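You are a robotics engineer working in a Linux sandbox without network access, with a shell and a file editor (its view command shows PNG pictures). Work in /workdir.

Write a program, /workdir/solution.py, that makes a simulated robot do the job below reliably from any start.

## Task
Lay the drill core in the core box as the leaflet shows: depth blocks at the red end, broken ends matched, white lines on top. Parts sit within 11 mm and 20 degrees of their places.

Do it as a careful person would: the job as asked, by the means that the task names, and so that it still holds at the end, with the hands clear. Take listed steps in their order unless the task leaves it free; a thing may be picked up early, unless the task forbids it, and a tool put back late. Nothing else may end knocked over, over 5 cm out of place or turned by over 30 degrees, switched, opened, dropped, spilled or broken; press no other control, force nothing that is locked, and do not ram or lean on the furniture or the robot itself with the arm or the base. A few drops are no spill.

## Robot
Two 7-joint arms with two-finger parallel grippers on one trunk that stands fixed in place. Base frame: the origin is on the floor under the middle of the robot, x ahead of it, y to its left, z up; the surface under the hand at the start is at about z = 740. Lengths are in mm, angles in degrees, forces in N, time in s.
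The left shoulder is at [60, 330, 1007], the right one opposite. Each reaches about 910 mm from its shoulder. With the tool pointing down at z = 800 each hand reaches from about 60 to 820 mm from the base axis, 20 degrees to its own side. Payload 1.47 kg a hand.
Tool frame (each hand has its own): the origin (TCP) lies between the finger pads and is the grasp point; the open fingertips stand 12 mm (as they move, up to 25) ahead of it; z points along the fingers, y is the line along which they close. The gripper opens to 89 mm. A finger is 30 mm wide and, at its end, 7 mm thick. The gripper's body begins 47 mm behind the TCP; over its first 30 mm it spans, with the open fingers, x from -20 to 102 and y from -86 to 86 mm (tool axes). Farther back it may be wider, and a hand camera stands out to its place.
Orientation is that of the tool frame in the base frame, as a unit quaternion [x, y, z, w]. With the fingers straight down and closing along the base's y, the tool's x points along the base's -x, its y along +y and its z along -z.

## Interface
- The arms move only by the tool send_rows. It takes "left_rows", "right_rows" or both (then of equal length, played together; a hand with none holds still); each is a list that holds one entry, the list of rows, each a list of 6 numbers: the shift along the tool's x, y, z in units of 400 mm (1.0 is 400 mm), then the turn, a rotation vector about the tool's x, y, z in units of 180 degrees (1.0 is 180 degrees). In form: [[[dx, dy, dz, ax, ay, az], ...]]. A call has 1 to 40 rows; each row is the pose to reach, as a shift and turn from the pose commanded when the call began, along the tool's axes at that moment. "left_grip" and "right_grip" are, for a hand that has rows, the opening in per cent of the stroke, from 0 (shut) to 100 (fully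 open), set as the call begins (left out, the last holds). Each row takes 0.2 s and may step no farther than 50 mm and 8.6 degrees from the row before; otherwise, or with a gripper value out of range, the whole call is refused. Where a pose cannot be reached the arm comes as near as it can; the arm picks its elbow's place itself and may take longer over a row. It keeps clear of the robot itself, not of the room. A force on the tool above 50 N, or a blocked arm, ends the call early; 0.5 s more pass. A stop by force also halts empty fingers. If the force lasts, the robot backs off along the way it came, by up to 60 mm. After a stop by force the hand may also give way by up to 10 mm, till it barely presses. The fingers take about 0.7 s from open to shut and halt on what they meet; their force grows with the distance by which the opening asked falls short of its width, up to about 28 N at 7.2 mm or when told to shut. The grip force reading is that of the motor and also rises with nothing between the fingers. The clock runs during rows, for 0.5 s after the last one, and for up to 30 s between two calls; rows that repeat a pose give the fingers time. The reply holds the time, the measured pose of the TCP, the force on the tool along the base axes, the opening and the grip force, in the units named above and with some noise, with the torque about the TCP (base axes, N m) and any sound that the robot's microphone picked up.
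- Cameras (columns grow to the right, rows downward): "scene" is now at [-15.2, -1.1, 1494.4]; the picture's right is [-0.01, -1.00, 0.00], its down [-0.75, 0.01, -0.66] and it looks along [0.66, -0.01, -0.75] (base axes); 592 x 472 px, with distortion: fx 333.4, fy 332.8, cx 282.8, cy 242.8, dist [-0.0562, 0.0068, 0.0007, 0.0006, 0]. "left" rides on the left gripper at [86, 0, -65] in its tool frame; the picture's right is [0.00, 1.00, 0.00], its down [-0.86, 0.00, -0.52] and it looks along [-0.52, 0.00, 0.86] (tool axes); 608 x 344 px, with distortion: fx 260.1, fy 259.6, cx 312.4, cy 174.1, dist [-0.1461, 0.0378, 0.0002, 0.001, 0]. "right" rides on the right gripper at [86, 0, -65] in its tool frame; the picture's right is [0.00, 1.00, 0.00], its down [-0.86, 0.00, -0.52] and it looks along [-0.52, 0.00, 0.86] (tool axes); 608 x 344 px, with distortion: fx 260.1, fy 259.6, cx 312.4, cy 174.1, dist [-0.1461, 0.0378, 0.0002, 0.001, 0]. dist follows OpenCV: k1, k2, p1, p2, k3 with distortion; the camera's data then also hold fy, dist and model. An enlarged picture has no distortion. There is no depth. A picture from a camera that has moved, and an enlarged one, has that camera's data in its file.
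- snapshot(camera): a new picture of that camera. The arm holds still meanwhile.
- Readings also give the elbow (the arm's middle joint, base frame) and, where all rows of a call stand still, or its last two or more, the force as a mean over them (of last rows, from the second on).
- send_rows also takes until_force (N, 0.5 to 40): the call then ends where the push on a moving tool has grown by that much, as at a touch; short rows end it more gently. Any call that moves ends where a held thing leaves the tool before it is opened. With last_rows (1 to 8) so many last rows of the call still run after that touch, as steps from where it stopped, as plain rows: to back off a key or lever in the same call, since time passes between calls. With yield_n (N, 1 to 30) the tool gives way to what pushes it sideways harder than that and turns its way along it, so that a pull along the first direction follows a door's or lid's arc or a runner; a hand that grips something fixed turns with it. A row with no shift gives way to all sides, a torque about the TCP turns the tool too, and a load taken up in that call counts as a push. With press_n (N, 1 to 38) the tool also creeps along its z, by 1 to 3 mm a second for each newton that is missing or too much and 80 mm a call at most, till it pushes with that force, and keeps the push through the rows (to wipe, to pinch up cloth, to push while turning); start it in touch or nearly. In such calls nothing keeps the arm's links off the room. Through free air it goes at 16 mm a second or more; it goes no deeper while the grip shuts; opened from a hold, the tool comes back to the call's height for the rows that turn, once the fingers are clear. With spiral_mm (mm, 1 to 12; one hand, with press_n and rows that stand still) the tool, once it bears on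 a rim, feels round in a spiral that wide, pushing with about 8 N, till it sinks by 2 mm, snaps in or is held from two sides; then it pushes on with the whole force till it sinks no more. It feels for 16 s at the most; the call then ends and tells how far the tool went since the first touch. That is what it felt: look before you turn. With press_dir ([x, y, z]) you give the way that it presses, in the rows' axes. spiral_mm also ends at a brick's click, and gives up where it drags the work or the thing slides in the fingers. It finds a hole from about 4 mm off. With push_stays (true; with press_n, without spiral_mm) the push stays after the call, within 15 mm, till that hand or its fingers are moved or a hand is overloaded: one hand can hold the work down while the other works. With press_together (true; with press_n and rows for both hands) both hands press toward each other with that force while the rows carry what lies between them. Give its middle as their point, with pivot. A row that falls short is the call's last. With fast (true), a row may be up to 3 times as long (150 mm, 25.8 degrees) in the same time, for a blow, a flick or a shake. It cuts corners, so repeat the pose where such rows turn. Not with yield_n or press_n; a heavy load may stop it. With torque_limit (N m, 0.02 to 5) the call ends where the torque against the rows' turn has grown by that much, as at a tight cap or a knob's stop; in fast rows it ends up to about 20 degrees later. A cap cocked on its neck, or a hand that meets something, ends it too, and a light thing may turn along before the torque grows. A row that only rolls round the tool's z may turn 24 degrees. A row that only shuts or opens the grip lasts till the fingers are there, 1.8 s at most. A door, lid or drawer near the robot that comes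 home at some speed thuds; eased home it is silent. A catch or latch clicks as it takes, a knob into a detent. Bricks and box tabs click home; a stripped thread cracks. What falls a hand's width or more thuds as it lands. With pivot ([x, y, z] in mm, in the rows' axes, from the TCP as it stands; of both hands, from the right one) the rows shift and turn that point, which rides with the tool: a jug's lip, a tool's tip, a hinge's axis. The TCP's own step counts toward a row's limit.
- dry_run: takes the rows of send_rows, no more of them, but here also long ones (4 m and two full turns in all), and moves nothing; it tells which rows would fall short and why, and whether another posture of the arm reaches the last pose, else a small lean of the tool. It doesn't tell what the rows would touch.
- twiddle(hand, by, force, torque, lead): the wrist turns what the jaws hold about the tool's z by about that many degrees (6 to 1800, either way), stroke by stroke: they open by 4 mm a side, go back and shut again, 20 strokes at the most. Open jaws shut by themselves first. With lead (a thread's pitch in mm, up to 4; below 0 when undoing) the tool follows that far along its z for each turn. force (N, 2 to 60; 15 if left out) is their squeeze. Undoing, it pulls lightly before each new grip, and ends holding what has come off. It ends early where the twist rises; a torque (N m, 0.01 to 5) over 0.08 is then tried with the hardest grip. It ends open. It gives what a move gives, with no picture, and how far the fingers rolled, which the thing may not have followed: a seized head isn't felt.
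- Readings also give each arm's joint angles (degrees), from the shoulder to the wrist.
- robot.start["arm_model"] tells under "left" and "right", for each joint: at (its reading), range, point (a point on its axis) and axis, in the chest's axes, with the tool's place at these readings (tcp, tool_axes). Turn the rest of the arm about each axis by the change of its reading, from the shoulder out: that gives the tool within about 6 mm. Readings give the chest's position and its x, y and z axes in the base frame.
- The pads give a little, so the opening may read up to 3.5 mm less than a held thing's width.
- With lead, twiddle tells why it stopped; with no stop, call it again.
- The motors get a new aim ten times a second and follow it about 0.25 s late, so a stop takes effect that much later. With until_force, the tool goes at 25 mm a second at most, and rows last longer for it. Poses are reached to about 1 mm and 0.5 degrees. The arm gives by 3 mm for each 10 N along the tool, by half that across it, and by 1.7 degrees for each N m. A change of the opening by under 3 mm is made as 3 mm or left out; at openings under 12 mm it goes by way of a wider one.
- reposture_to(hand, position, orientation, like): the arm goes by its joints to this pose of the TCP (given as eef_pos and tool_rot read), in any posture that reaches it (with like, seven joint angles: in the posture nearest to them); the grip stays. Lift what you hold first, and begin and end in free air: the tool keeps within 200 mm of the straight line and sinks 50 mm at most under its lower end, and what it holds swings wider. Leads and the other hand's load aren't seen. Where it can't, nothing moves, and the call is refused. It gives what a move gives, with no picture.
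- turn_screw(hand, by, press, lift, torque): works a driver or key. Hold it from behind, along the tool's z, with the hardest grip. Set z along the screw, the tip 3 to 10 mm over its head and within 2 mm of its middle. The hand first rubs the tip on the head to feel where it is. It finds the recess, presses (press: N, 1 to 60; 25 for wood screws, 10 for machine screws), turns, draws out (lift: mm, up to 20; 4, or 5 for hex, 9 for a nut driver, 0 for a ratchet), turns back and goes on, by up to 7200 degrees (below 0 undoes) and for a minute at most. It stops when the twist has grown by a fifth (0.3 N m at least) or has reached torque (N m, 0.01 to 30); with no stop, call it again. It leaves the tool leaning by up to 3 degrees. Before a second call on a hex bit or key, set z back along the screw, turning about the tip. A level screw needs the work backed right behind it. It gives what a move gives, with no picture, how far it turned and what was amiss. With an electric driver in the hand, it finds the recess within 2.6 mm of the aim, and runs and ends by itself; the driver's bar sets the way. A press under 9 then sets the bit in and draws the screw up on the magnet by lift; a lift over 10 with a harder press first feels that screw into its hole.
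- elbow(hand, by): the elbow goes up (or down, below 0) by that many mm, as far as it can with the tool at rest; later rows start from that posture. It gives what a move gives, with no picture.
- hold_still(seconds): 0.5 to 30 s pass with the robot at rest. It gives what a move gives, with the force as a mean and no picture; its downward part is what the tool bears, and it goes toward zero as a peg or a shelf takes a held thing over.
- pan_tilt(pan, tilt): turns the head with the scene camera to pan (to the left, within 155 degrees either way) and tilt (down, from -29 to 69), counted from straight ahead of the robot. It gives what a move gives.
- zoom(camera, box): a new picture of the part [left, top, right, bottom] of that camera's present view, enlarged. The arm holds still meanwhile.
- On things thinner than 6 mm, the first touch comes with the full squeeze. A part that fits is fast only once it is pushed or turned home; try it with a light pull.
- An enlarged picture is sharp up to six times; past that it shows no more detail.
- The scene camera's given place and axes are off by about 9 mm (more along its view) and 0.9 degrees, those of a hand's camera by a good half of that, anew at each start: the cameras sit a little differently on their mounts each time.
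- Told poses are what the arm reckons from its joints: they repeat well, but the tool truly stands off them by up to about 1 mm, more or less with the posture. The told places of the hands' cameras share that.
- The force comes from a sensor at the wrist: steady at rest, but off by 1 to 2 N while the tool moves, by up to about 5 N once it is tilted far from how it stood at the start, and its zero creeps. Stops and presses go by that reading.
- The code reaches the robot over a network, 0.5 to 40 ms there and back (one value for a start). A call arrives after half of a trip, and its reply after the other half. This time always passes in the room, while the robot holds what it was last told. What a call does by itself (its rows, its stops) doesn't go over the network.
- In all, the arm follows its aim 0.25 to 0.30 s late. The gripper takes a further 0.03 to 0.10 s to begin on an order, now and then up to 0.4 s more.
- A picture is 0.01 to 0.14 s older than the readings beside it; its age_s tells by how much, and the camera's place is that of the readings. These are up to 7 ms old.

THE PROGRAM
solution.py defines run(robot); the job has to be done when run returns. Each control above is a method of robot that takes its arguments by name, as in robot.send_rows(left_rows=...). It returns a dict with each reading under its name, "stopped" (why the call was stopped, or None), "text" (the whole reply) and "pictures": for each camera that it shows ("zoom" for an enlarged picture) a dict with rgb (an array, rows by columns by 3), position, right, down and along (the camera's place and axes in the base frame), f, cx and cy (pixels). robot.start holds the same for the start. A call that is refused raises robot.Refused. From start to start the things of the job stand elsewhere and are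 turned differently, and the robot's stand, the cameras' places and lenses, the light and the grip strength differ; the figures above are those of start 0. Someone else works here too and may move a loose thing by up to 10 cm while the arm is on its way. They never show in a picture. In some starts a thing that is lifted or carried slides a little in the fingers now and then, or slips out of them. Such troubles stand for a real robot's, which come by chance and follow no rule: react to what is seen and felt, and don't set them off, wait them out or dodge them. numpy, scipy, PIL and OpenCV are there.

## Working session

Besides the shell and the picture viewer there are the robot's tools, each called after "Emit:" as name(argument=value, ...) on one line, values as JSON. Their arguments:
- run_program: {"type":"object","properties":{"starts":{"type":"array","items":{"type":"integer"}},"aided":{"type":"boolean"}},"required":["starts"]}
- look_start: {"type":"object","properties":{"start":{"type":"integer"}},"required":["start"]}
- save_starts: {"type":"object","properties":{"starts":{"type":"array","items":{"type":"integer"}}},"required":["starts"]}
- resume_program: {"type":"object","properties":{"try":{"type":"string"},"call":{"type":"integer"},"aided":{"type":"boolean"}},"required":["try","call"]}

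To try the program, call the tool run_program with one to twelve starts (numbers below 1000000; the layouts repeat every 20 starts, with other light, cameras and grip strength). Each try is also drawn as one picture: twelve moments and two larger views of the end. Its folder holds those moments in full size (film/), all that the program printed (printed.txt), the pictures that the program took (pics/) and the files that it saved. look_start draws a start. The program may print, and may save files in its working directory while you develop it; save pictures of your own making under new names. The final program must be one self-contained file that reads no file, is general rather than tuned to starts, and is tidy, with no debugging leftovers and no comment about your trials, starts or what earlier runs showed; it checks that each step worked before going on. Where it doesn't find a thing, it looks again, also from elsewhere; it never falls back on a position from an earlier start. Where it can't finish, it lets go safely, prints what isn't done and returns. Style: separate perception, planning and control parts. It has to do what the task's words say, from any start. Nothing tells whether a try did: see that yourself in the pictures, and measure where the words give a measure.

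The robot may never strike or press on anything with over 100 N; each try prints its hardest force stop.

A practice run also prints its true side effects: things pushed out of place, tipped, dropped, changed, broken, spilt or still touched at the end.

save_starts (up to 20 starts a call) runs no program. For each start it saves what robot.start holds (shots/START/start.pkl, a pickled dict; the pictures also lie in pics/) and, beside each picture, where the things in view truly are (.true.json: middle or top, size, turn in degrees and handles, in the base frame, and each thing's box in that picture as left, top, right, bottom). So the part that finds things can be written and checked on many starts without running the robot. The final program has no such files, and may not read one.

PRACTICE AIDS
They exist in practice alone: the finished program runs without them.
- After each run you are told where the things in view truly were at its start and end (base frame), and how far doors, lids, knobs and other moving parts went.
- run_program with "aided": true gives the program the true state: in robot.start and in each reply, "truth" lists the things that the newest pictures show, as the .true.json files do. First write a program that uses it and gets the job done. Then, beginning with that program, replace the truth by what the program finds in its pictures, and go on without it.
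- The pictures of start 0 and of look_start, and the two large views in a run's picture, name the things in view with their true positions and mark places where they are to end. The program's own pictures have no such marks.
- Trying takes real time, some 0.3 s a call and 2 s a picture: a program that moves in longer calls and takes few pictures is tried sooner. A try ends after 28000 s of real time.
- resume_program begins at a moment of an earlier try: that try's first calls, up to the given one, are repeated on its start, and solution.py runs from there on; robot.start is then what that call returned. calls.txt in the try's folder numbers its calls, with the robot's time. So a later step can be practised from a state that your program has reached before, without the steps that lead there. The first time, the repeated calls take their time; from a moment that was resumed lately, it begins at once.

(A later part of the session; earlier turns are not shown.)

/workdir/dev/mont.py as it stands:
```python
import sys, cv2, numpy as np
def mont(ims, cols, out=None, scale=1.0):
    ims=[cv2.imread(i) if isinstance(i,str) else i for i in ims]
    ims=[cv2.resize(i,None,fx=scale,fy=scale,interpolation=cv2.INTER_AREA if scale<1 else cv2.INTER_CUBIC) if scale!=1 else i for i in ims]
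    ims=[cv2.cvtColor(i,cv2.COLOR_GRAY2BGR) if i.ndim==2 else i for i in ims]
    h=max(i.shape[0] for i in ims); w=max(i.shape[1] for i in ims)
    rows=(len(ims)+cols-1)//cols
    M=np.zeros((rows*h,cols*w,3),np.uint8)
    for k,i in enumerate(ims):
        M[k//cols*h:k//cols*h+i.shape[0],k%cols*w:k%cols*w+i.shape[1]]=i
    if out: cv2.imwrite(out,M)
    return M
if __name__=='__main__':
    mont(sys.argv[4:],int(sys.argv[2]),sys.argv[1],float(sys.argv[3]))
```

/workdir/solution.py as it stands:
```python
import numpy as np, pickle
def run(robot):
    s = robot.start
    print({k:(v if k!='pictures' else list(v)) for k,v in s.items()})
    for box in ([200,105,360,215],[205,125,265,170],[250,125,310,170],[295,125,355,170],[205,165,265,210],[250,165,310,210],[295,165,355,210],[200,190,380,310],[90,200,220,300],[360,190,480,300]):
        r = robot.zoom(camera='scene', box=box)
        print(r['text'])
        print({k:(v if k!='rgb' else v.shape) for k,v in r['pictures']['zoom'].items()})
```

View /workdir/v/a.png

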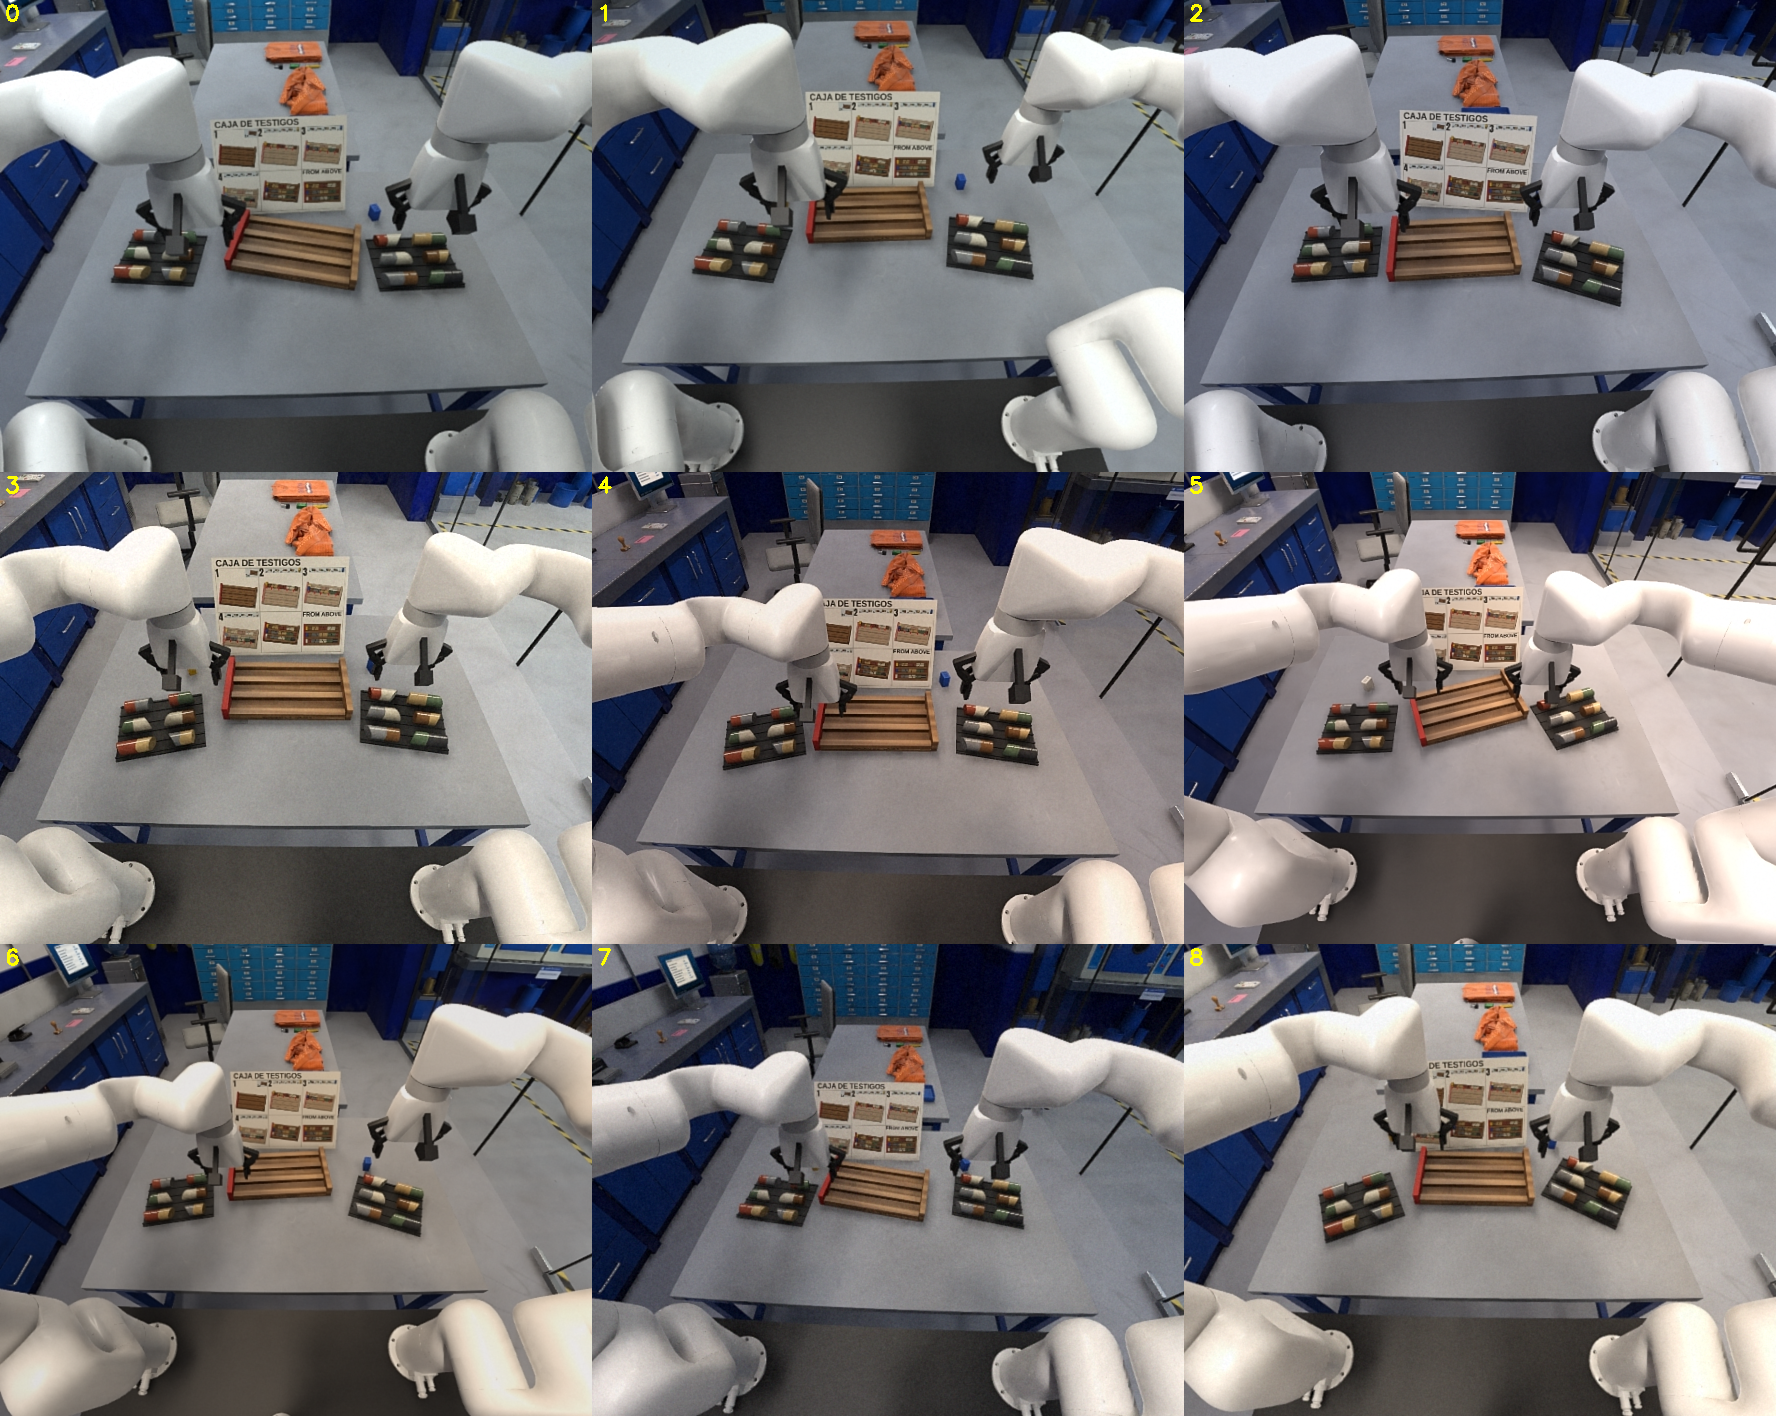

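View /workdir/v/b.png

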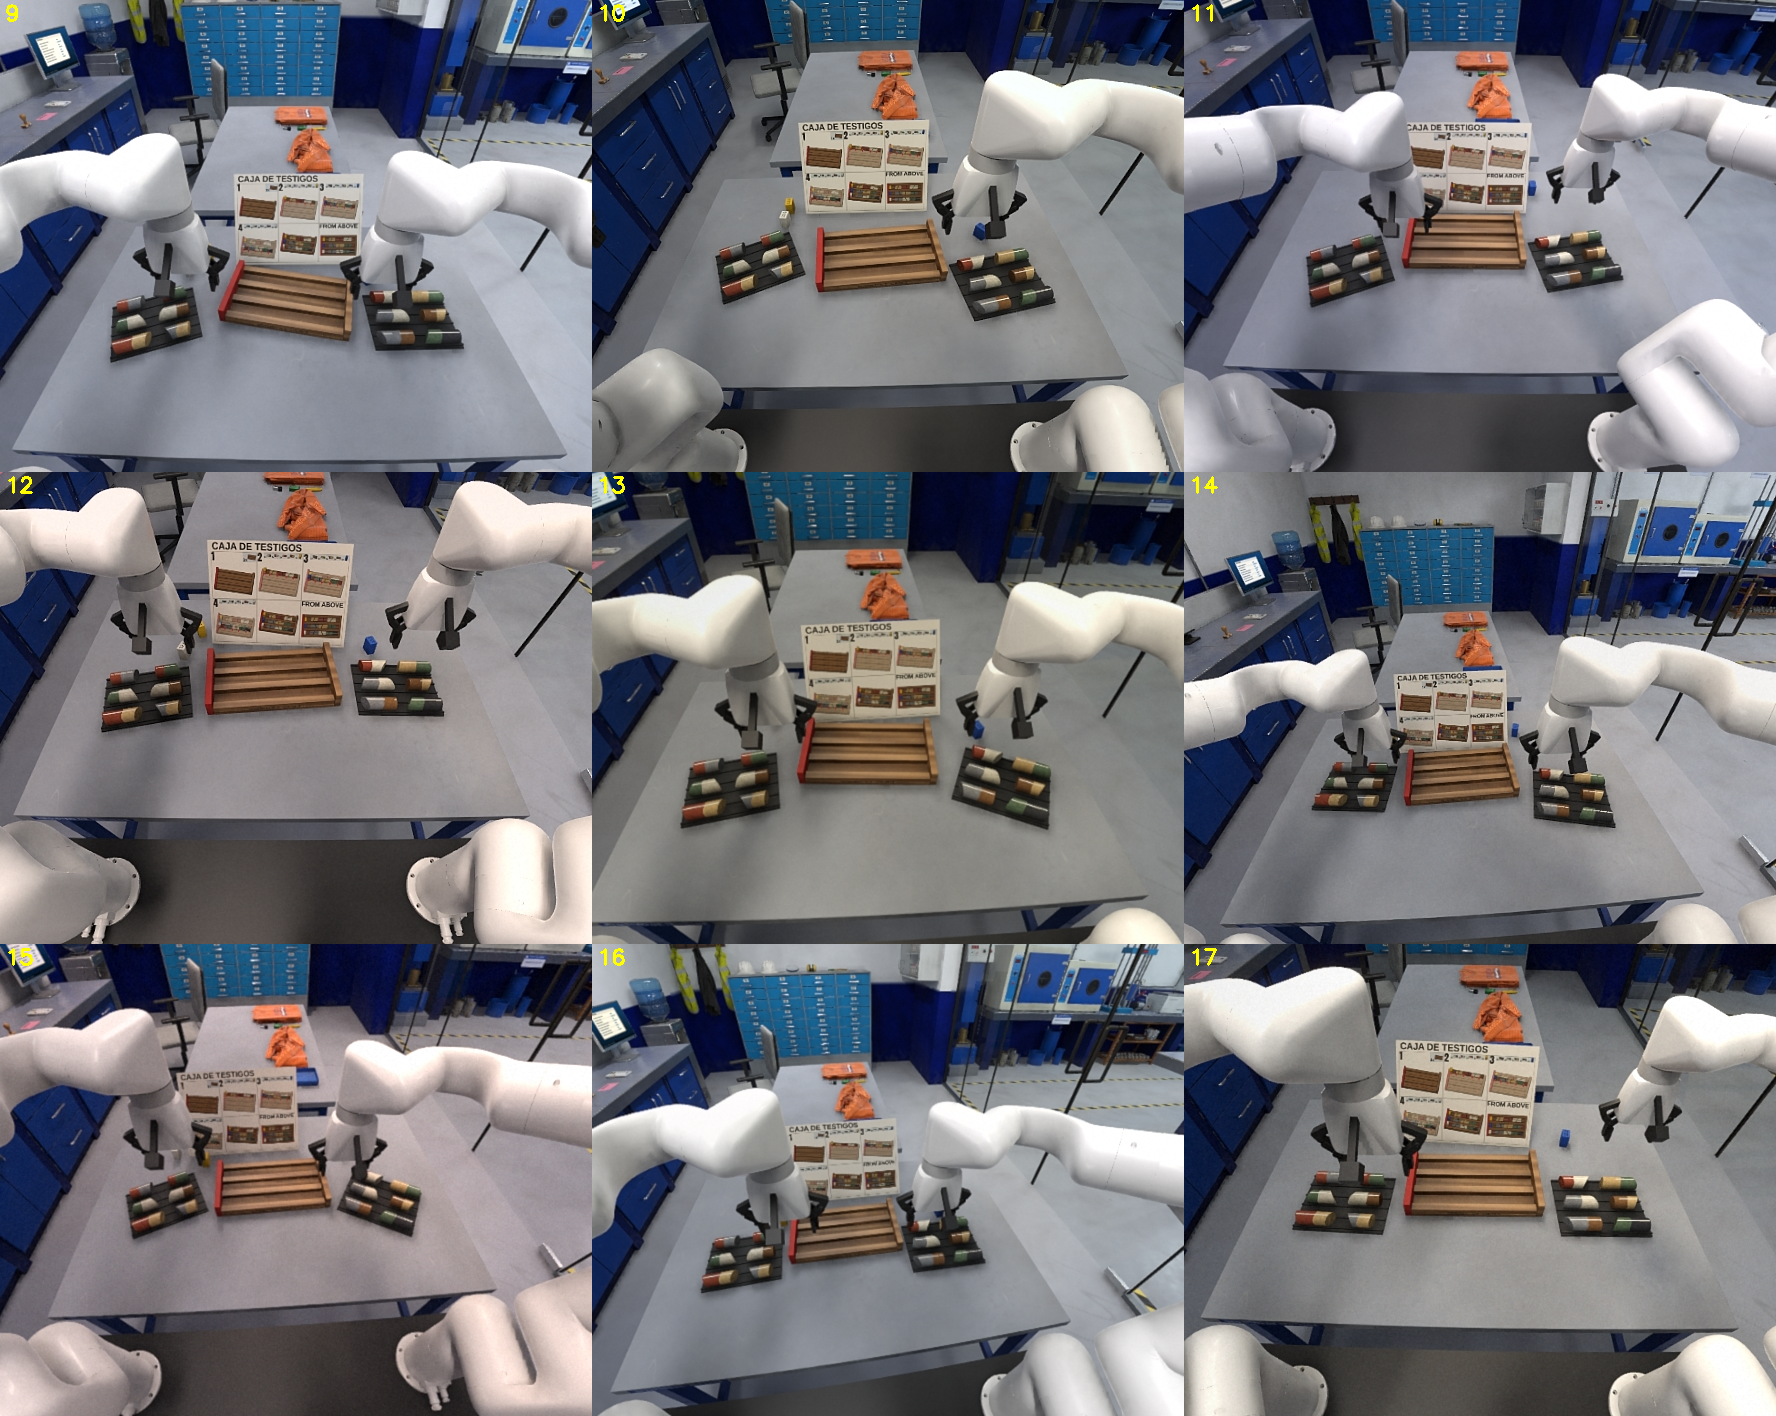

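```bash
cd /workdir; python3 - <<'EOF'
import json, numpy as np
for i in range(20):
    T={}
    for c in ('scene','left','right'):
        for t in json.load(open(f'shots/{i}/pics/000_{c}.true.json'))['things']:
            T[(t['name'],tuple(t['centre']))]=t
    T=list(T.values())
    print(i,len(T), ' | '.join(f"{t['name'][:6]} {[int(v) for v in t['centre']]} {t['yaw']:.0f}" for t in sorted(T,key=lambda t:t['name']) if t['name']!='core piece'))
    P=[t for t in T if t['name']=='core piece']
    for side in (1,-1):
        Q=[t for t in P if t['centre'][1]*side>0]
        C=np.array([t['centre'][:2] for t in Q]); m=C.mean(0)
        a=np.radians((Q[0]['yaw']%180)); u=np.array([np.cos(a),np.sin(a)]); v=np.array([u[1],-u[0]])
        L=sorted([(round((c-m)@v/70),round((c-m)@u),int(t['size'][0]),int(round(((t['yaw']-np.degrees(a))%360)/180))%2) for c,t in zip(C,Q)])
        print('    ',m.round(),round(np.degrees(a)),L, set(t['tilt'] for t in Q))
EOF
```

```text
0 16 blue d [758, -298, 763] -75 | core b [618, -37, 765] -103 | white  [777, 376, 763] -122 | yellow [767, 300, 763] -76
     [604. 362.] 86 [(-1, -59, 71, 1), (-1, 61, 100, 0), (0, -56, 85, 1), (0, 61, 81, 0), (1, -65, 71, 0), (1, 59, 74, 1)] {0}
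     [ 568. -377.] 91 [(-1, -58, 97, 1), (-1, 67, 92, 0), (0, -65, 72, 1), (0, 60, 95, 1), (1, -62, 101, 1), (1, 59, 87, 1)] {0}
1 16 blue d [795, -312, 763] -87 | core b [665, 2, 765] -89 | white  [787, 331, 763] -63 | yellow [720, 279, 763] -84
     [534. 370.] 82 [(-1, -59, 71, 1), (-1, 61, 100, 0), (0, -56, 85, 1), (0, 61, 81, 0), (1, -66, 71, 0), (1, 59, 74, 1)] {0}
     [ 535. -351.] 78 [(-1, -57, 97, 1), (-1, 66, 92, 0), (0, -66, 72, 1), (0, 60, 95, 1), (1, -63, 101, 1), (1, 60, 87, 1)] {0}
2 16 blue d [784, -289, 763] -92 | core b [586, 8, 765] -88 | white  [744, 389, 763] -91 | yellow [805, 235, 763] -78
     [583. 345.] 93 [(-1, -59, 71, 1), (-1, 60, 100, 0), (0, -56, 85, 1), (0, 61, 81, 0), (1, -65, 71, 0), (1, 59, 74, 1)] {0}
     [ 507. -356.] 68 [(-1, -57, 97, 1), (-1, 67, 92, 0), (0, -66, 72, 1), (0, 60, 95, 1), (1, -63, 101, 1), (1, 59, 87, 1)] {0}
3 16 blue d [716, -286, 763] -71 | core b [617, -10, 765] -90 | white  [738, 362, 763] -84 | yellow [704, 298, 763] -65
     [488. 347.] 103 [(-1, -58, 71, 1), (-1, 61, 100, 0), (0, -56, 85, 1), (0, 61, 81, 0), (1, -66, 71, 0), (1, 59, 74, 1)] {0}
     [ 514. -343.] 81 [(-1, -58, 97, 1), (-1, 67, 92, 0), (0, -66, 72, 1), (0, 60, 95, 1), (1, -62, 101, 1), (1, 59, 87, 1)] {0}
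4 16 blue d [805, -235, 763] -76 | core b [607, 8, 765] -89 | white  [819, 294, 763] -112 | yellow [719, 255, 763] -59
     [544. 351.] 105 [(-1, -59, 71, 1), (-1, 60, 100, 0), (0, -56, 85, 1), (0, 61, 81, 0), (1, -65, 71, 0), (1, 60, 74, 1)] {0}
     [ 573. -369.] 81 [(-1, -57, 97, 1), (-1, 68, 92, 0), (0, -65, 72, 1), (0, 59, 95, 1), (1, -63, 101, 1), (1, 58, 87, 1)] {0}
5 16 blue d [723, -287, 763] -61 | core b [583, 0, 765] -72 | white  [684, 365, 763] -115 | yellow [774, 273, 763] -62
     [498. 358.] 93 [(-1, -59, 71, 1), (-1, 61, 100, 0), (0, -56, 85, 1), (0, 61, 81, 0), (1, -66, 71, 0), (1, 59, 74, 1)] {0}
     [ 543. -368.] 109 [(-1, -57, 97, 1), (-1, 67, 92, 0), (0, -66, 72, 1), (0, 60, 95, 1), (1, -63, 101, 1), (1, 59, 87, 1)] {0}
6 16 blue d [686, -324, 763] -99 | core b [642, 18, 765] -86 | white  [803, 242, 763] -69 | yellow [741, 282, 763] -84
     [532. 371.] 100 [(-1, -59, 71, 1), (-1, 60, 100, 0), (0, -56, 85, 1), (0, 61, 81, 0), (1, -65, 71, 0), (1, 59, 74, 1)] {0}
     [ 513. -367.] 70 [(-1, -57, 97, 1), (-1, 68, 92, 0), (0, -66, 72, 1), (0, 59, 95, 1), (1, -63, 101, 1), (1, 58, 87, 1)] {0}
7 16 blue d [763, -320, 763] -75 | core b [630, 25, 765] -100 | white  [773, 349, 763] -87 | yellow [744, 272, 763] -86
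     [568. 374.] 84 [(-1, -58, 71, 1), (-1, 60, 100, 0), (0, -56, 85, 1), (0, 61, 81, 0), (1, -66, 71, 0), (1, 59, 74, 1)] {0}
     [ 597. -376.] 78 [(-1, -57, 97, 1), (-1, 67, 92, 0), (0, -65, 72, 1), (0, 60, 95, 1), (1, -64, 101, 1), (1, 58, 87, 1)] {0}
8 16 blue d [759, -287, 763] -100 | core b [598, -5, 765] -91 | white  [876, 331, 763] -54 | yellow [796, 294, 763] -115
     [491. 350.] 114 [(-1, -59, 71, 1), (-1, 60, 100, 0), (0, -56, 85, 1), (0, 61, 81, 0), (1, -65, 71, 0), (1, 59, 74, 1)] {0}
     [ 553. -370.] 58 [(-1, -57, 97, 1), (-1, 67, 92, 0), (0, -65, 72, 1), (0, 59, 95, 1), (1, -63, 101, 1), (1, 59, 87, 1)] {0}
9 16 blue d [717, -252, 763] -63 | core b [629, -5, 765] -100 | white  [750, 326, 763] -60 | yellow [828, 270, 763] -71
     [553. 378.] 110 [(-1, -60, 71, 1), (-1, 60, 100, 0), (0, -56, 85, 1), (0, 61, 81, 0), (1, -65, 71, 0), (1, 60, 74, 1)] {0}
     [ 563. -351.] 91 [(-1, -57, 97, 1), (-1, 68, 92, 0), (0, -66, 72, 1), (0, 59, 95, 1), (1, -63, 101, 1), (1, 59, 87, 1)] {0}
10 16 blue d [665, -341, 763] -52 | core b [584, -14, 765] -86 | white  [742, 297, 763] -96 | yellow [808, 291, 763] -86
     [567. 352.] 114 [(-1, -59, 71, 1), (-1, 60, 100, 0), (0, -56, 85, 1), (0, 61, 81, 0), (1, -65, 71, 0), (1, 60, 74, 1)] {0}
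     [ 481. -358.] 101 [(-1, -57, 97, 1), (-1, 67, 92, 0), (0, -66, 72, 1), (0, 60, 95, 1), (1, -63, 101, 1), (1, 59, 87, 1)] {0}
11 16 blue d [873, -249, 763] -90 | core b [620, 0, 765] -90 | white  [685, 270, 763] -105 | yellow [813, 278, 763] -75
     [512. 350.] 113 [(-1, -59, 71, 1), (-1, 60, 100, 0), (0, -57, 85, 1), (0, 61, 81, 0), (1, -64, 71, 0), (1, 59, 74, 1)] {0}
     [ 550. -340.] 101 [(-1, -58, 97, 1), (-1, 68, 92, 0), (0, -65, 72, 1), (0, 59, 95, 1), (1, -63, 101, 1), (1, 59, 87, 1)] {0}
12 16 blue d [750, -296, 763] -72 | core b [614, 11, 765] -85 | white  [718, 281, 763] -107 | yellow [821, 244, 763] -67
     [553. 360.] 102 [(-1, -59, 71, 1), (-1, 59, 100, 0), (0, -56, 85, 1), (0, 61, 81, 0), (1, -65, 71, 0), (1, 59, 74, 1)] {0}
     [ 589. -350.] 90 [(-1, -57, 97, 1), (-1, 68, 92, 0), (0, -66, 72, 1), (0, 60, 95, 1), (1, -63, 101, 1), (1, 59, 87, 1)] {0}
13 16 blue d [698, -341, 763] -72 | core b [634, -10, 765] -93 | white  [758, 358, 763] -109 | yellow [794, 282, 763] -56
     [534. 354.] 102 [(-1, -59, 71, 1), (-1, 60, 100, 0), (0, -56, 85, 1), (0, 61, 81, 0), (1, -66, 71, 0), (1, 59, 74, 1)] {0}
     [ 511. -367.] 65 [(-1, -58, 97, 1), (-1, 66, 92, 0), (0, -65, 72, 1), (0, 59, 95, 1), (1, -62, 101, 1), (1, 60, 87, 1)] {0}
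14 16 blue d [843, -230, 763] -108 | core b [635, 2, 765] -88 | white  [852, 332, 763] -71 | yellow [831, 268, 763] -76
     [609. 358.] 85 [(-1, -60, 71, 1), (-1, 60, 100, 0), (0, -56, 85, 1), (0, 61, 81, 0), (1, -65, 71, 0), (1, 60, 74, 1)] {0}
     [ 521. -354.] 78 [(-1, -56, 97, 1), (-1, 68, 92, 0), (0, -66, 72, 1), (0, 60, 95, 1), (1, -63, 101, 1), (1, 58, 87, 1)] {0}
15 16 blue d [762, -269, 763] -122 | core b [612, -1, 765] -88 | white  [793, 352, 763] -90 | yellow [742, 236, 763] -91
     [566. 353.] 113 [(-1, -59, 71, 1), (-1, 61, 100, 0), (0, -56, 85, 1), (0, 61, 81, 0), (1, -66, 71, 0), (1, 59, 74, 1)] {0}
     [ 528. -358.] 61 [(-1, -57, 97, 1), (-1, 67, 92, 0), (0, -65, 72, 1), (0, 60, 95, 1), (1, -63, 101, 1), (1, 58, 87, 1)] {0}
16 16 blue d [659, -354, 763] -88 | core b [620, 0, 765] -90 | white  [814, 279, 763] -51 | yellow [701, 222, 763] -79
     [553. 334.] 94 [(-1, -59, 71, 1), (-1, 60, 100, 0), (0, -56, 85, 1), (0, 61, 81, 0), (1, -65, 71, 0), (1, 59, 74, 1)] {0}
     [ 522. -320.] 89 [(-1, -58, 97, 1), (-1, 67, 92, 0), (0, -66, 72, 1), (0, 59, 95, 1), (1, -62, 101, 1), (1, 60, 87, 1)] {0}
17 16 blue d [791, -296, 763] -102 | core b [605, -8, 765] -89 | white  [781, 330, 763] -73 | yellow [836, 269, 763] -88
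     [536. 340.] 88 [(-1, -59, 71, 1), (-1, 60, 100, 0), (0, -57, 85, 1), (0, 61, 81, 0), (1, -65, 71, 0), (1, 60, 74, 1)] {0}
     [ 538. -354.] 90 [(-1, -58, 97, 1), (-1, 66, 92, 0), (0, -66, 72, 1), (0, 60, 95, 1), (1, -62, 101, 1), (1, 60, 87, 1)] {0}
18 16 blue d [721, -269, 763] -65 | core b [665, 16, 765] -92 | white  [768, 315, 763] -114 | yellow [750, 241, 763] -85
     [600. 359.] 83 [(-1, -60, 71, 1), (-1, 60, 100, 0), (0, -56, 85, 1), (0, 61, 81, 0), (1, -65, 71, 0), (1, 60, 74, 1)] {0}
     [ 569. -334.] 98 [(-1, -57, 97, 1), (-1, 67, 92, 0), (0, -65, 72, 1), (0, 60, 95, 1), (1, -63, 101, 1), (1, 58, 87, 1)] {0}
19 16 blue d [801, -282, 763] -64 | core b [620, 0, 765] -90 | white  [765, 390, 763] -83 | yellow [691, 226, 763] -69
     [507. 340.] 78 [(-1, -60, 71, 1), (-1, 60, 100, 0), (0, -56, 85, 1), (0, 61, 81, 0), (1, -65, 71, 0), (1, 59, 74, 1)] {0}
     [ 534. -350.] 77 [(-1, -57, 97, 1), (-1, 68, 92, 0), (0, -65, 72, 1), (0, 59, 95, 1), (1, -63, 101, 1), (1, 58, 87, 1)] {0}
```

```bash
cd /workdir; cat > dev/base.py <<'EOF'
import numpy as np, pickle, time
from scipy.spatial.transform import Rotation as Rot

def Rz(a):
    a=np.radians(a); c,s=np.cos(a),np.sin(a)
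    return np.array([[c,-s,0],[s,c,0],[0,0,1.]])
DOWN=np.diag([-1.,1,-1])
def tool(yaw, pitch=0, roll=0):
    # pitch>0 turns the camera toward straight down
    return Rz(yaw)@DOWN@Rot.from_euler('y',pitch,degrees=True).as_matrix()@Rot.from_euler('x',roll,degrees=True).as_matrix()
class Arm:
    def __init__(s,robot,side):
        s.robot,s.side=robot,side
        s.read(robot.start); s.p,s.R=s.pm.copy(),s.Rm.copy()
    def read(s,r):
        s.r=r
        s.pm=np.array(r[s.side+'_eef_pos'],float); s.Rm=Rot.from_quat(r[s.side+'_tool_rot']).as_matrix()
    def rows(s,p,R,step=40,ang=8):
        d=s.R.T@(np.array(p,float)-s.p); w=Rot.from_matrix(s.R.T@R).as_rotvec(degrees=True)
        n=int(max(1,np.ceil(np.linalg.norm(d)/step),np.ceil(np.linalg.norm(w)/ang)))
        return [list(map(float,np.r_[d*k/n/400,w*k/n/180])) for k in range(1,n+1)]
    def move(s,p,R,step=40,ang=8,hold=1,grip=None,**kw):
        rows=s.rows(p,R,step,ang); rows+= [rows[-1]]*hold
        a={s.side+'_rows':[rows]}
        if grip is not None: a[s.side+'_grip']=grip
        t=time.time()
        r=s.robot.send_rows(**a,**kw)
        s.read(r); s.p,s.R=np.array(p,float),R
        e=np.linalg.norm(s.pm-s.p); ea=Rot.from_matrix(s.Rm.T@s.R).magnitude()*57.3
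        print(s.side,'to',np.round(p),'err',(s.pm-s.p).round(1),round(ea,2),'t',r['time_s'],r['stopped'],r[s.side+'_joint angles'],list(r.get('pictures',{})),'w',r[s.side+'_gripper_width'],r[s.side+'_wrist_force'])
        if r['stopped'] or e>3: s.p,s.R=s.pm.copy(),s.Rm.copy(); print(r['text'])
        return r
    def cam_at(s,c,R,**kw):
        return s.move(np.array(c,float)-R@np.array([86,0,-65.]),R,**kw)
LOG=[]
def keep(tag,r):
    LOG.append((tag,{k:v for k,v in r.items() if k!='arm_model'}))
    return r
def dump():
    pickle.dump(LOG,open('log.pkl','wb'))
EOF
cat dev/base.py > solution.py; cat >> solution.py <<'EOF'
def run(robot):
    L,R=Arm(robot,'left'),Arm(robot,'right')
    L.move([400,380,1050],tool(0))
    r=R.move([400,-380,1050],tool(0)); print(r['text'])
    keep('scene',robot.snapshot(camera='scene'))
    keep('above',robot.zoom(camera='scene',box=[300,175,345,208]))
    keep('sheet',robot.zoom(camera='scene',box=[200,105,360,215]))
    for A,c in ((R,(568,-377)),(L,(604,362))):
        A.cam_at([c[0]-20,c[1],1050],tool(0,31))
        keep(A.side+'_rack',robot.snapshot(camera=A.side))
        keep(A.side+'_rackz',robot.zoom(camera=A.side,box=[160,85,460,255]))
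    L.move([400,380,1050],tool(0))
    R.cam_at([600,-37,1050],tool(0,31))
    keep('box',robot.snapshot(camera='right'))
    R.cam_at([560,-37,1100],tool(0,-30))
    keep('leaf',robot.snapshot(camera='right'))
    R.cam_at([620,-137,1000],tool(-45,0))
    R.cam_at([620,150,1000],tool(-90,0))
    keep('box2',robot.snapshot(camera='right'))
    dump()
EOF
```

```text
(no output)
```

Emit:
run_program(starts=[0], aided=true)

```text
start 0: the program ran to its end; ended at 21 s after 19 calls; force stops 0; side effects: none; picture: runs/003_start0/film.png
truly, at the start (base frame, mm): core box middle [618.0, -37.0, 765.0], turned -103.0 degrees; yellow depth block middle [767.0, 300.0, 763.0], turned -76.0 degrees; core piece middle [569.0, -442.0, 764.0], turned -89.0 degrees; core piece middle [539.0, 428.0, 764.0], turned 86.0 degrees; core piece middle [636.0, -317.0, 764.0], turned -89.0 degrees; core piece middle [600.0, 306.0, 764.0], turned -94.0 degrees; blue depth block middle [758.0, -298.0, 763.0], turned -75.0 degrees; core piece middle [496.0, -311.0, 764.0], turned 91.0 degrees; core piece middle [530.0, 308.0, 764.0], turned -94.0 degrees; core piece middle [639.0, -438.0, 764.0], turned -89.0 degrees; core piece middle [669.0, 292.0, 764.0], turned 86.0 degrees; white depth block middle [777.0, 376.0, 763.0], turned -122.0 degrees; core piece middle [679.0, 416.0, 764.0], turned -94.0 degrees; core piece middle [566.0, -317.0, 764.0], turned -89.0 degrees; core piece middle [609.0, 423.0, 764.0], turned 86.0 degrees; core piece middle [499.0, -436.0, 764.0], turned -89.0 degrees
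truly, at the end (base frame, mm): core box middle [618.0, -37.0, 765.0], turned -103.0 degrees; yellow depth block middle [767.0, 300.0, 763.0], turned -76.0 degrees; core piece middle [569.0, -442.0, 764.0], turned -89.0 degrees; core piece middle [539.0, 428.0, 764.0], turned 86.0 degrees; core piece middle [636.0, -317.0, 764.0], turned -89.0 degrees; core piece middle [600.0, 306.0, 764.0], turned -94.0 degrees; blue depth block middle [758.0, -298.0, 763.0], turned -75.0 degrees; core piece middle [496.0, -311.0, 764.0], turned 91.0 degrees; core piece middle [530.0, 308.0, 764.0], turned -94.0 degrees; core piece middle [639.0, -438.0, 764.0], turned -89.0 degrees; core piece middle [669.0, 292.0, 764.0], turned 86.0 degrees; white depth block middle [777.0, 376.0, 763.0], turned -122.0 degrees; core piece middle [679.0, 416.0, 764.0], turned -94.0 degrees; core piece middle [566.0, -317.0, 764.0], turned -89.0 degrees; core piece middle [609.0, 423.0, 764.0], turned 86.0 degrees; core piece middle [499.0, -436.0, 764.0], turned -89.0 degrees
.1]
right to [640. -37. 950.] err [ -31.2 -189.9   -0.8] 0.19 t 14.3 None [176.5, -67.0, -119.9, 25.2, -42.0, 128.1, -156.6] [] w 88.8 [0.0, -0.2, 0.3]
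time_s: 14.3
left_eef_pos: [400.0, 380.1, 1049.9]
left_tool_rot: [0.002, 1.0, 0.001, 0.001]
left_wrist_force: [0.0, 0.1, -0.3]
left_moment: [-0.02, 0.0, 0.0]
left_gripper_width: 88.8
left_finger_force: 0.0
left_joint angles: [63.9, -49.4, -48.4, 125.9, -34.8, 91.5, -153.6]
left_elbow: [7.0, 526.9, 1223.9]
right_eef_pos: [609.0, -226.9, 949.2]
right_tool_rot: [0.001, 0.964, 0.0, -0.266]
right_wrist_force: [0.0, -0.2, 0.3]
right_moment: [0.02, -0.01, -0.02]
right_gripper_width: 88.8
right_finger_force: 0.0
right_joint angles: [176.5, -67.0, -119.9, 25.2, -42.0, 128.1, -156.6]
right_elbow: [342.2, -302.1, 1097.9]
right hand out of reach, approached as far as the arm can: row 5 (row 5: joint 1 at its end (1 is at the shoulder); short by 39.0 mm and 0.0 degrees)
right joints allow a turn about the tool's z of: [330.0, -20.0]
chest position: [-0.0, -0.1, 1006.9]
chest axes: [[1.0, 0.0, 0.0], [0.0, 1.0, 0.0], [0.0, 0.0, 1.0]]
head pan, tilt: [-0.7, 48.6]
right to [ 667.  -37. 1087.] err [-0.7  0.7  0.9] 0.16 t 16.7 None [160.0, -42.4, -100.6, 79.1, -66.7, 74.1, -121.9] [] w 88.8 [-0.1, -0.4, -0.5]
right to [ 681. -198.  935.] err [-0.5  0.2  0.6] 0.14 t 19.0 None [153.2, -54.7, -110.4, 71.3, -50.1, 85.1, -98.9] [] w 88.8 [0.1, -0.4, 0.1]
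right to [620.  64. 935.] err [ 15.7 -69.    0.6] 11.94 t 20.9 None [175.3, -70.7, -90.6, 58.7, -73.2, 99.2, -46.7] [] w 88.8 [0.0, -0.4, 0.0]
time_s: 20.9
left_eef_pos: [400.0, 380.1, 1049.9]
left_tool_rot: [0.002, 1.0, 0.002, 0.001]
left_wrist_force: [0.2, 0.0, -0.2]
left_moment: [0.02, 0.03, 0.0]
left_gripper_width: 88.8
left_finger_force: 0.1
left_joint angles: [63.9, -49.4, -48.4, 125.9, -34.8, 91.5, -153.6]
left_elbow: [7.0, 526.9, 1223.9]
right_eef_pos: [635.7, -5.0, 935.6]
right_tool_rot: [0.63, 0.777, 0.003, 0.001]
right_wrist_force: [0.0, -0.4, 0.0]
right_moment: [0.06, 0.0, 0.0]
right_gripper_width: 88.8
right_finger_force: 0.0
right_joint angles: [175.3, -70.7, -90.6, 58.7, -73.2, 99.2, -46.7]
right_elbow: [340.1, -299.7, 1104.0]
right hand out of reach, approached as far as the arm can: row 6 (row 6: joint 1 at its end (1 is at the shoulder); short by 33.0 mm and 5.0 degrees)
right joints allow a turn about the tool's z of: [220.0, -130.0]
chest position: [-0.0, -0.1, 1006.9]
chest axes: [[1.0, 0.0, 0.0], [0.0, 1.0, 0.0], [0.0, 0.0, 1.0]]
head pan, tilt: [-0.7, 48.6]
```

```bash
cd /workdir; grep -E "^(left|right) (to|hand|joints)" runs/003_start0/printed.txt; ls runs/003_start0 runs/003_start0/pics; P=runs/003_start0/pics; python3 dev/mont.py v/a.png 3 1 $(ls $P/*.png | grep -v 000_)
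```

```text
left to [ 400  380 1050] err [-0.2  0.8  0.6] 0.11 t 2.2 None [49.8, -39.7, -42.4, 127.0, -25.6, 85.1, -163.0] [] w 88.8 [0.0, 0.0, 0.1]
right to [ 400 -380 1050] err [-0.2  0.2  0.1] 0.2 t 3.7 None [66.8, -52.0, -49.3, 125.6, -36.7, 93.3, -151.1] [] w 88.8 [0.0, -0.3, 0.5]
right joints allow a turn about the tool's z of: [360.0, -60.0]
right to [ 588. -377.  950.] err [-0.1  0.3  0.2] 0.19 t 5.8 None [148.8, -57.4, -117.5, 53.2, -40.1, 120.5, -163.5] [] w 88.8 [-0.2, -0.8, 0.1]
left to [624. 362. 950.] err [-5.8  1.8  2.5] 0.9 t 8.8 None [168.2, -65.3, -132.6, 22.8, -39.2, 128.4, -173.3] [] w 88.8 [-0.1, 0.1, -0.1]
left hand out of reach, approached as far as the arm can: row 7 (row 7: joint 7 at its end (1 is at the shoulder); short by 6.0 mm and 1.0 degrees)
left joints allow a turn about the tool's z of: [0.0, -350.0]
left to [ 400  380 1050] err [-0.5 -0.1  0.3] 0.34 t 12.0 None [63.9, -49.5, -48.3, 126.0, -34.8, 91.6, -153.6] [] w 88.8 [0.1, 0.0, -0.1]
right to [640. -37. 950.] err [ -31.2 -189.9   -0.8] 0.19 t 14.3 None [176.5, -67.0, -119.9, 25.2, -42.0, 128.1, -156.6] [] w 88.8 [0.0, -0.2, 0.3]
right hand out of reach, approached as far as the arm can: row 5 (row 5: joint 1 at its end (1 is at the shoulder); short by 39.0 mm and 0.0 degrees)
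right joints allow a turn about the tool's z of: [330.0, -20.0]
right to [ 667.  -37. 1087.] err [-0.7  0.7  0.9] 0.16 t 16.7 None [160.0, -42.4, -100.6, 79.1, -66.7, 74.1, -121.9] [] w 88.8 [-0.1, -0.4, -0.5]
right to [ 681. -198.  935.] err [-0.5  0.2  0.6] 0.14 t 19.0 None [153.2, -54.7, -110.4, 71.3, -50.1, 85.1, -98.9] [] w 88.8 [0.1, -0.4, 0.1]
right to [620.  64. 935.] err [ 15.7 -69.    0.6] 11.94 t 20.9 None [175.3, -70.7, -90.6, 58.7, -73.2, 99.2, -46.7] [] w 88.8 [0.0, -0.4, 0.0]
right hand out of reach, approached as far as the arm can: row 6 (row 6: joint 1 at its end (1 is at the shoulder); short by 33.0 mm and 5.0 degrees)
right joints allow a turn about the tool's z of: [220.0, -130.0]
runs/003_start0:
calls.txt
film
film.png
log.pkl
pics
printed.txt
solution.py

runs/003_start0/pics:
000_left.json
000_left.png
000_right.json
000_right.png
000_scene.json
000_scene.png
003_scene.json
003_scene.png
004_zoom.json
004_zoom.png
005_zoom.json
005_zoom.png
007_right.json
007_right.png
008_zoom.json
008_zoom.png
011_left.json
011_left.png
012_zoom.json
012_zoom.png
016_right.json
016_right.png
018_right.json
018_right.png
022_right.json
022_right.png
```

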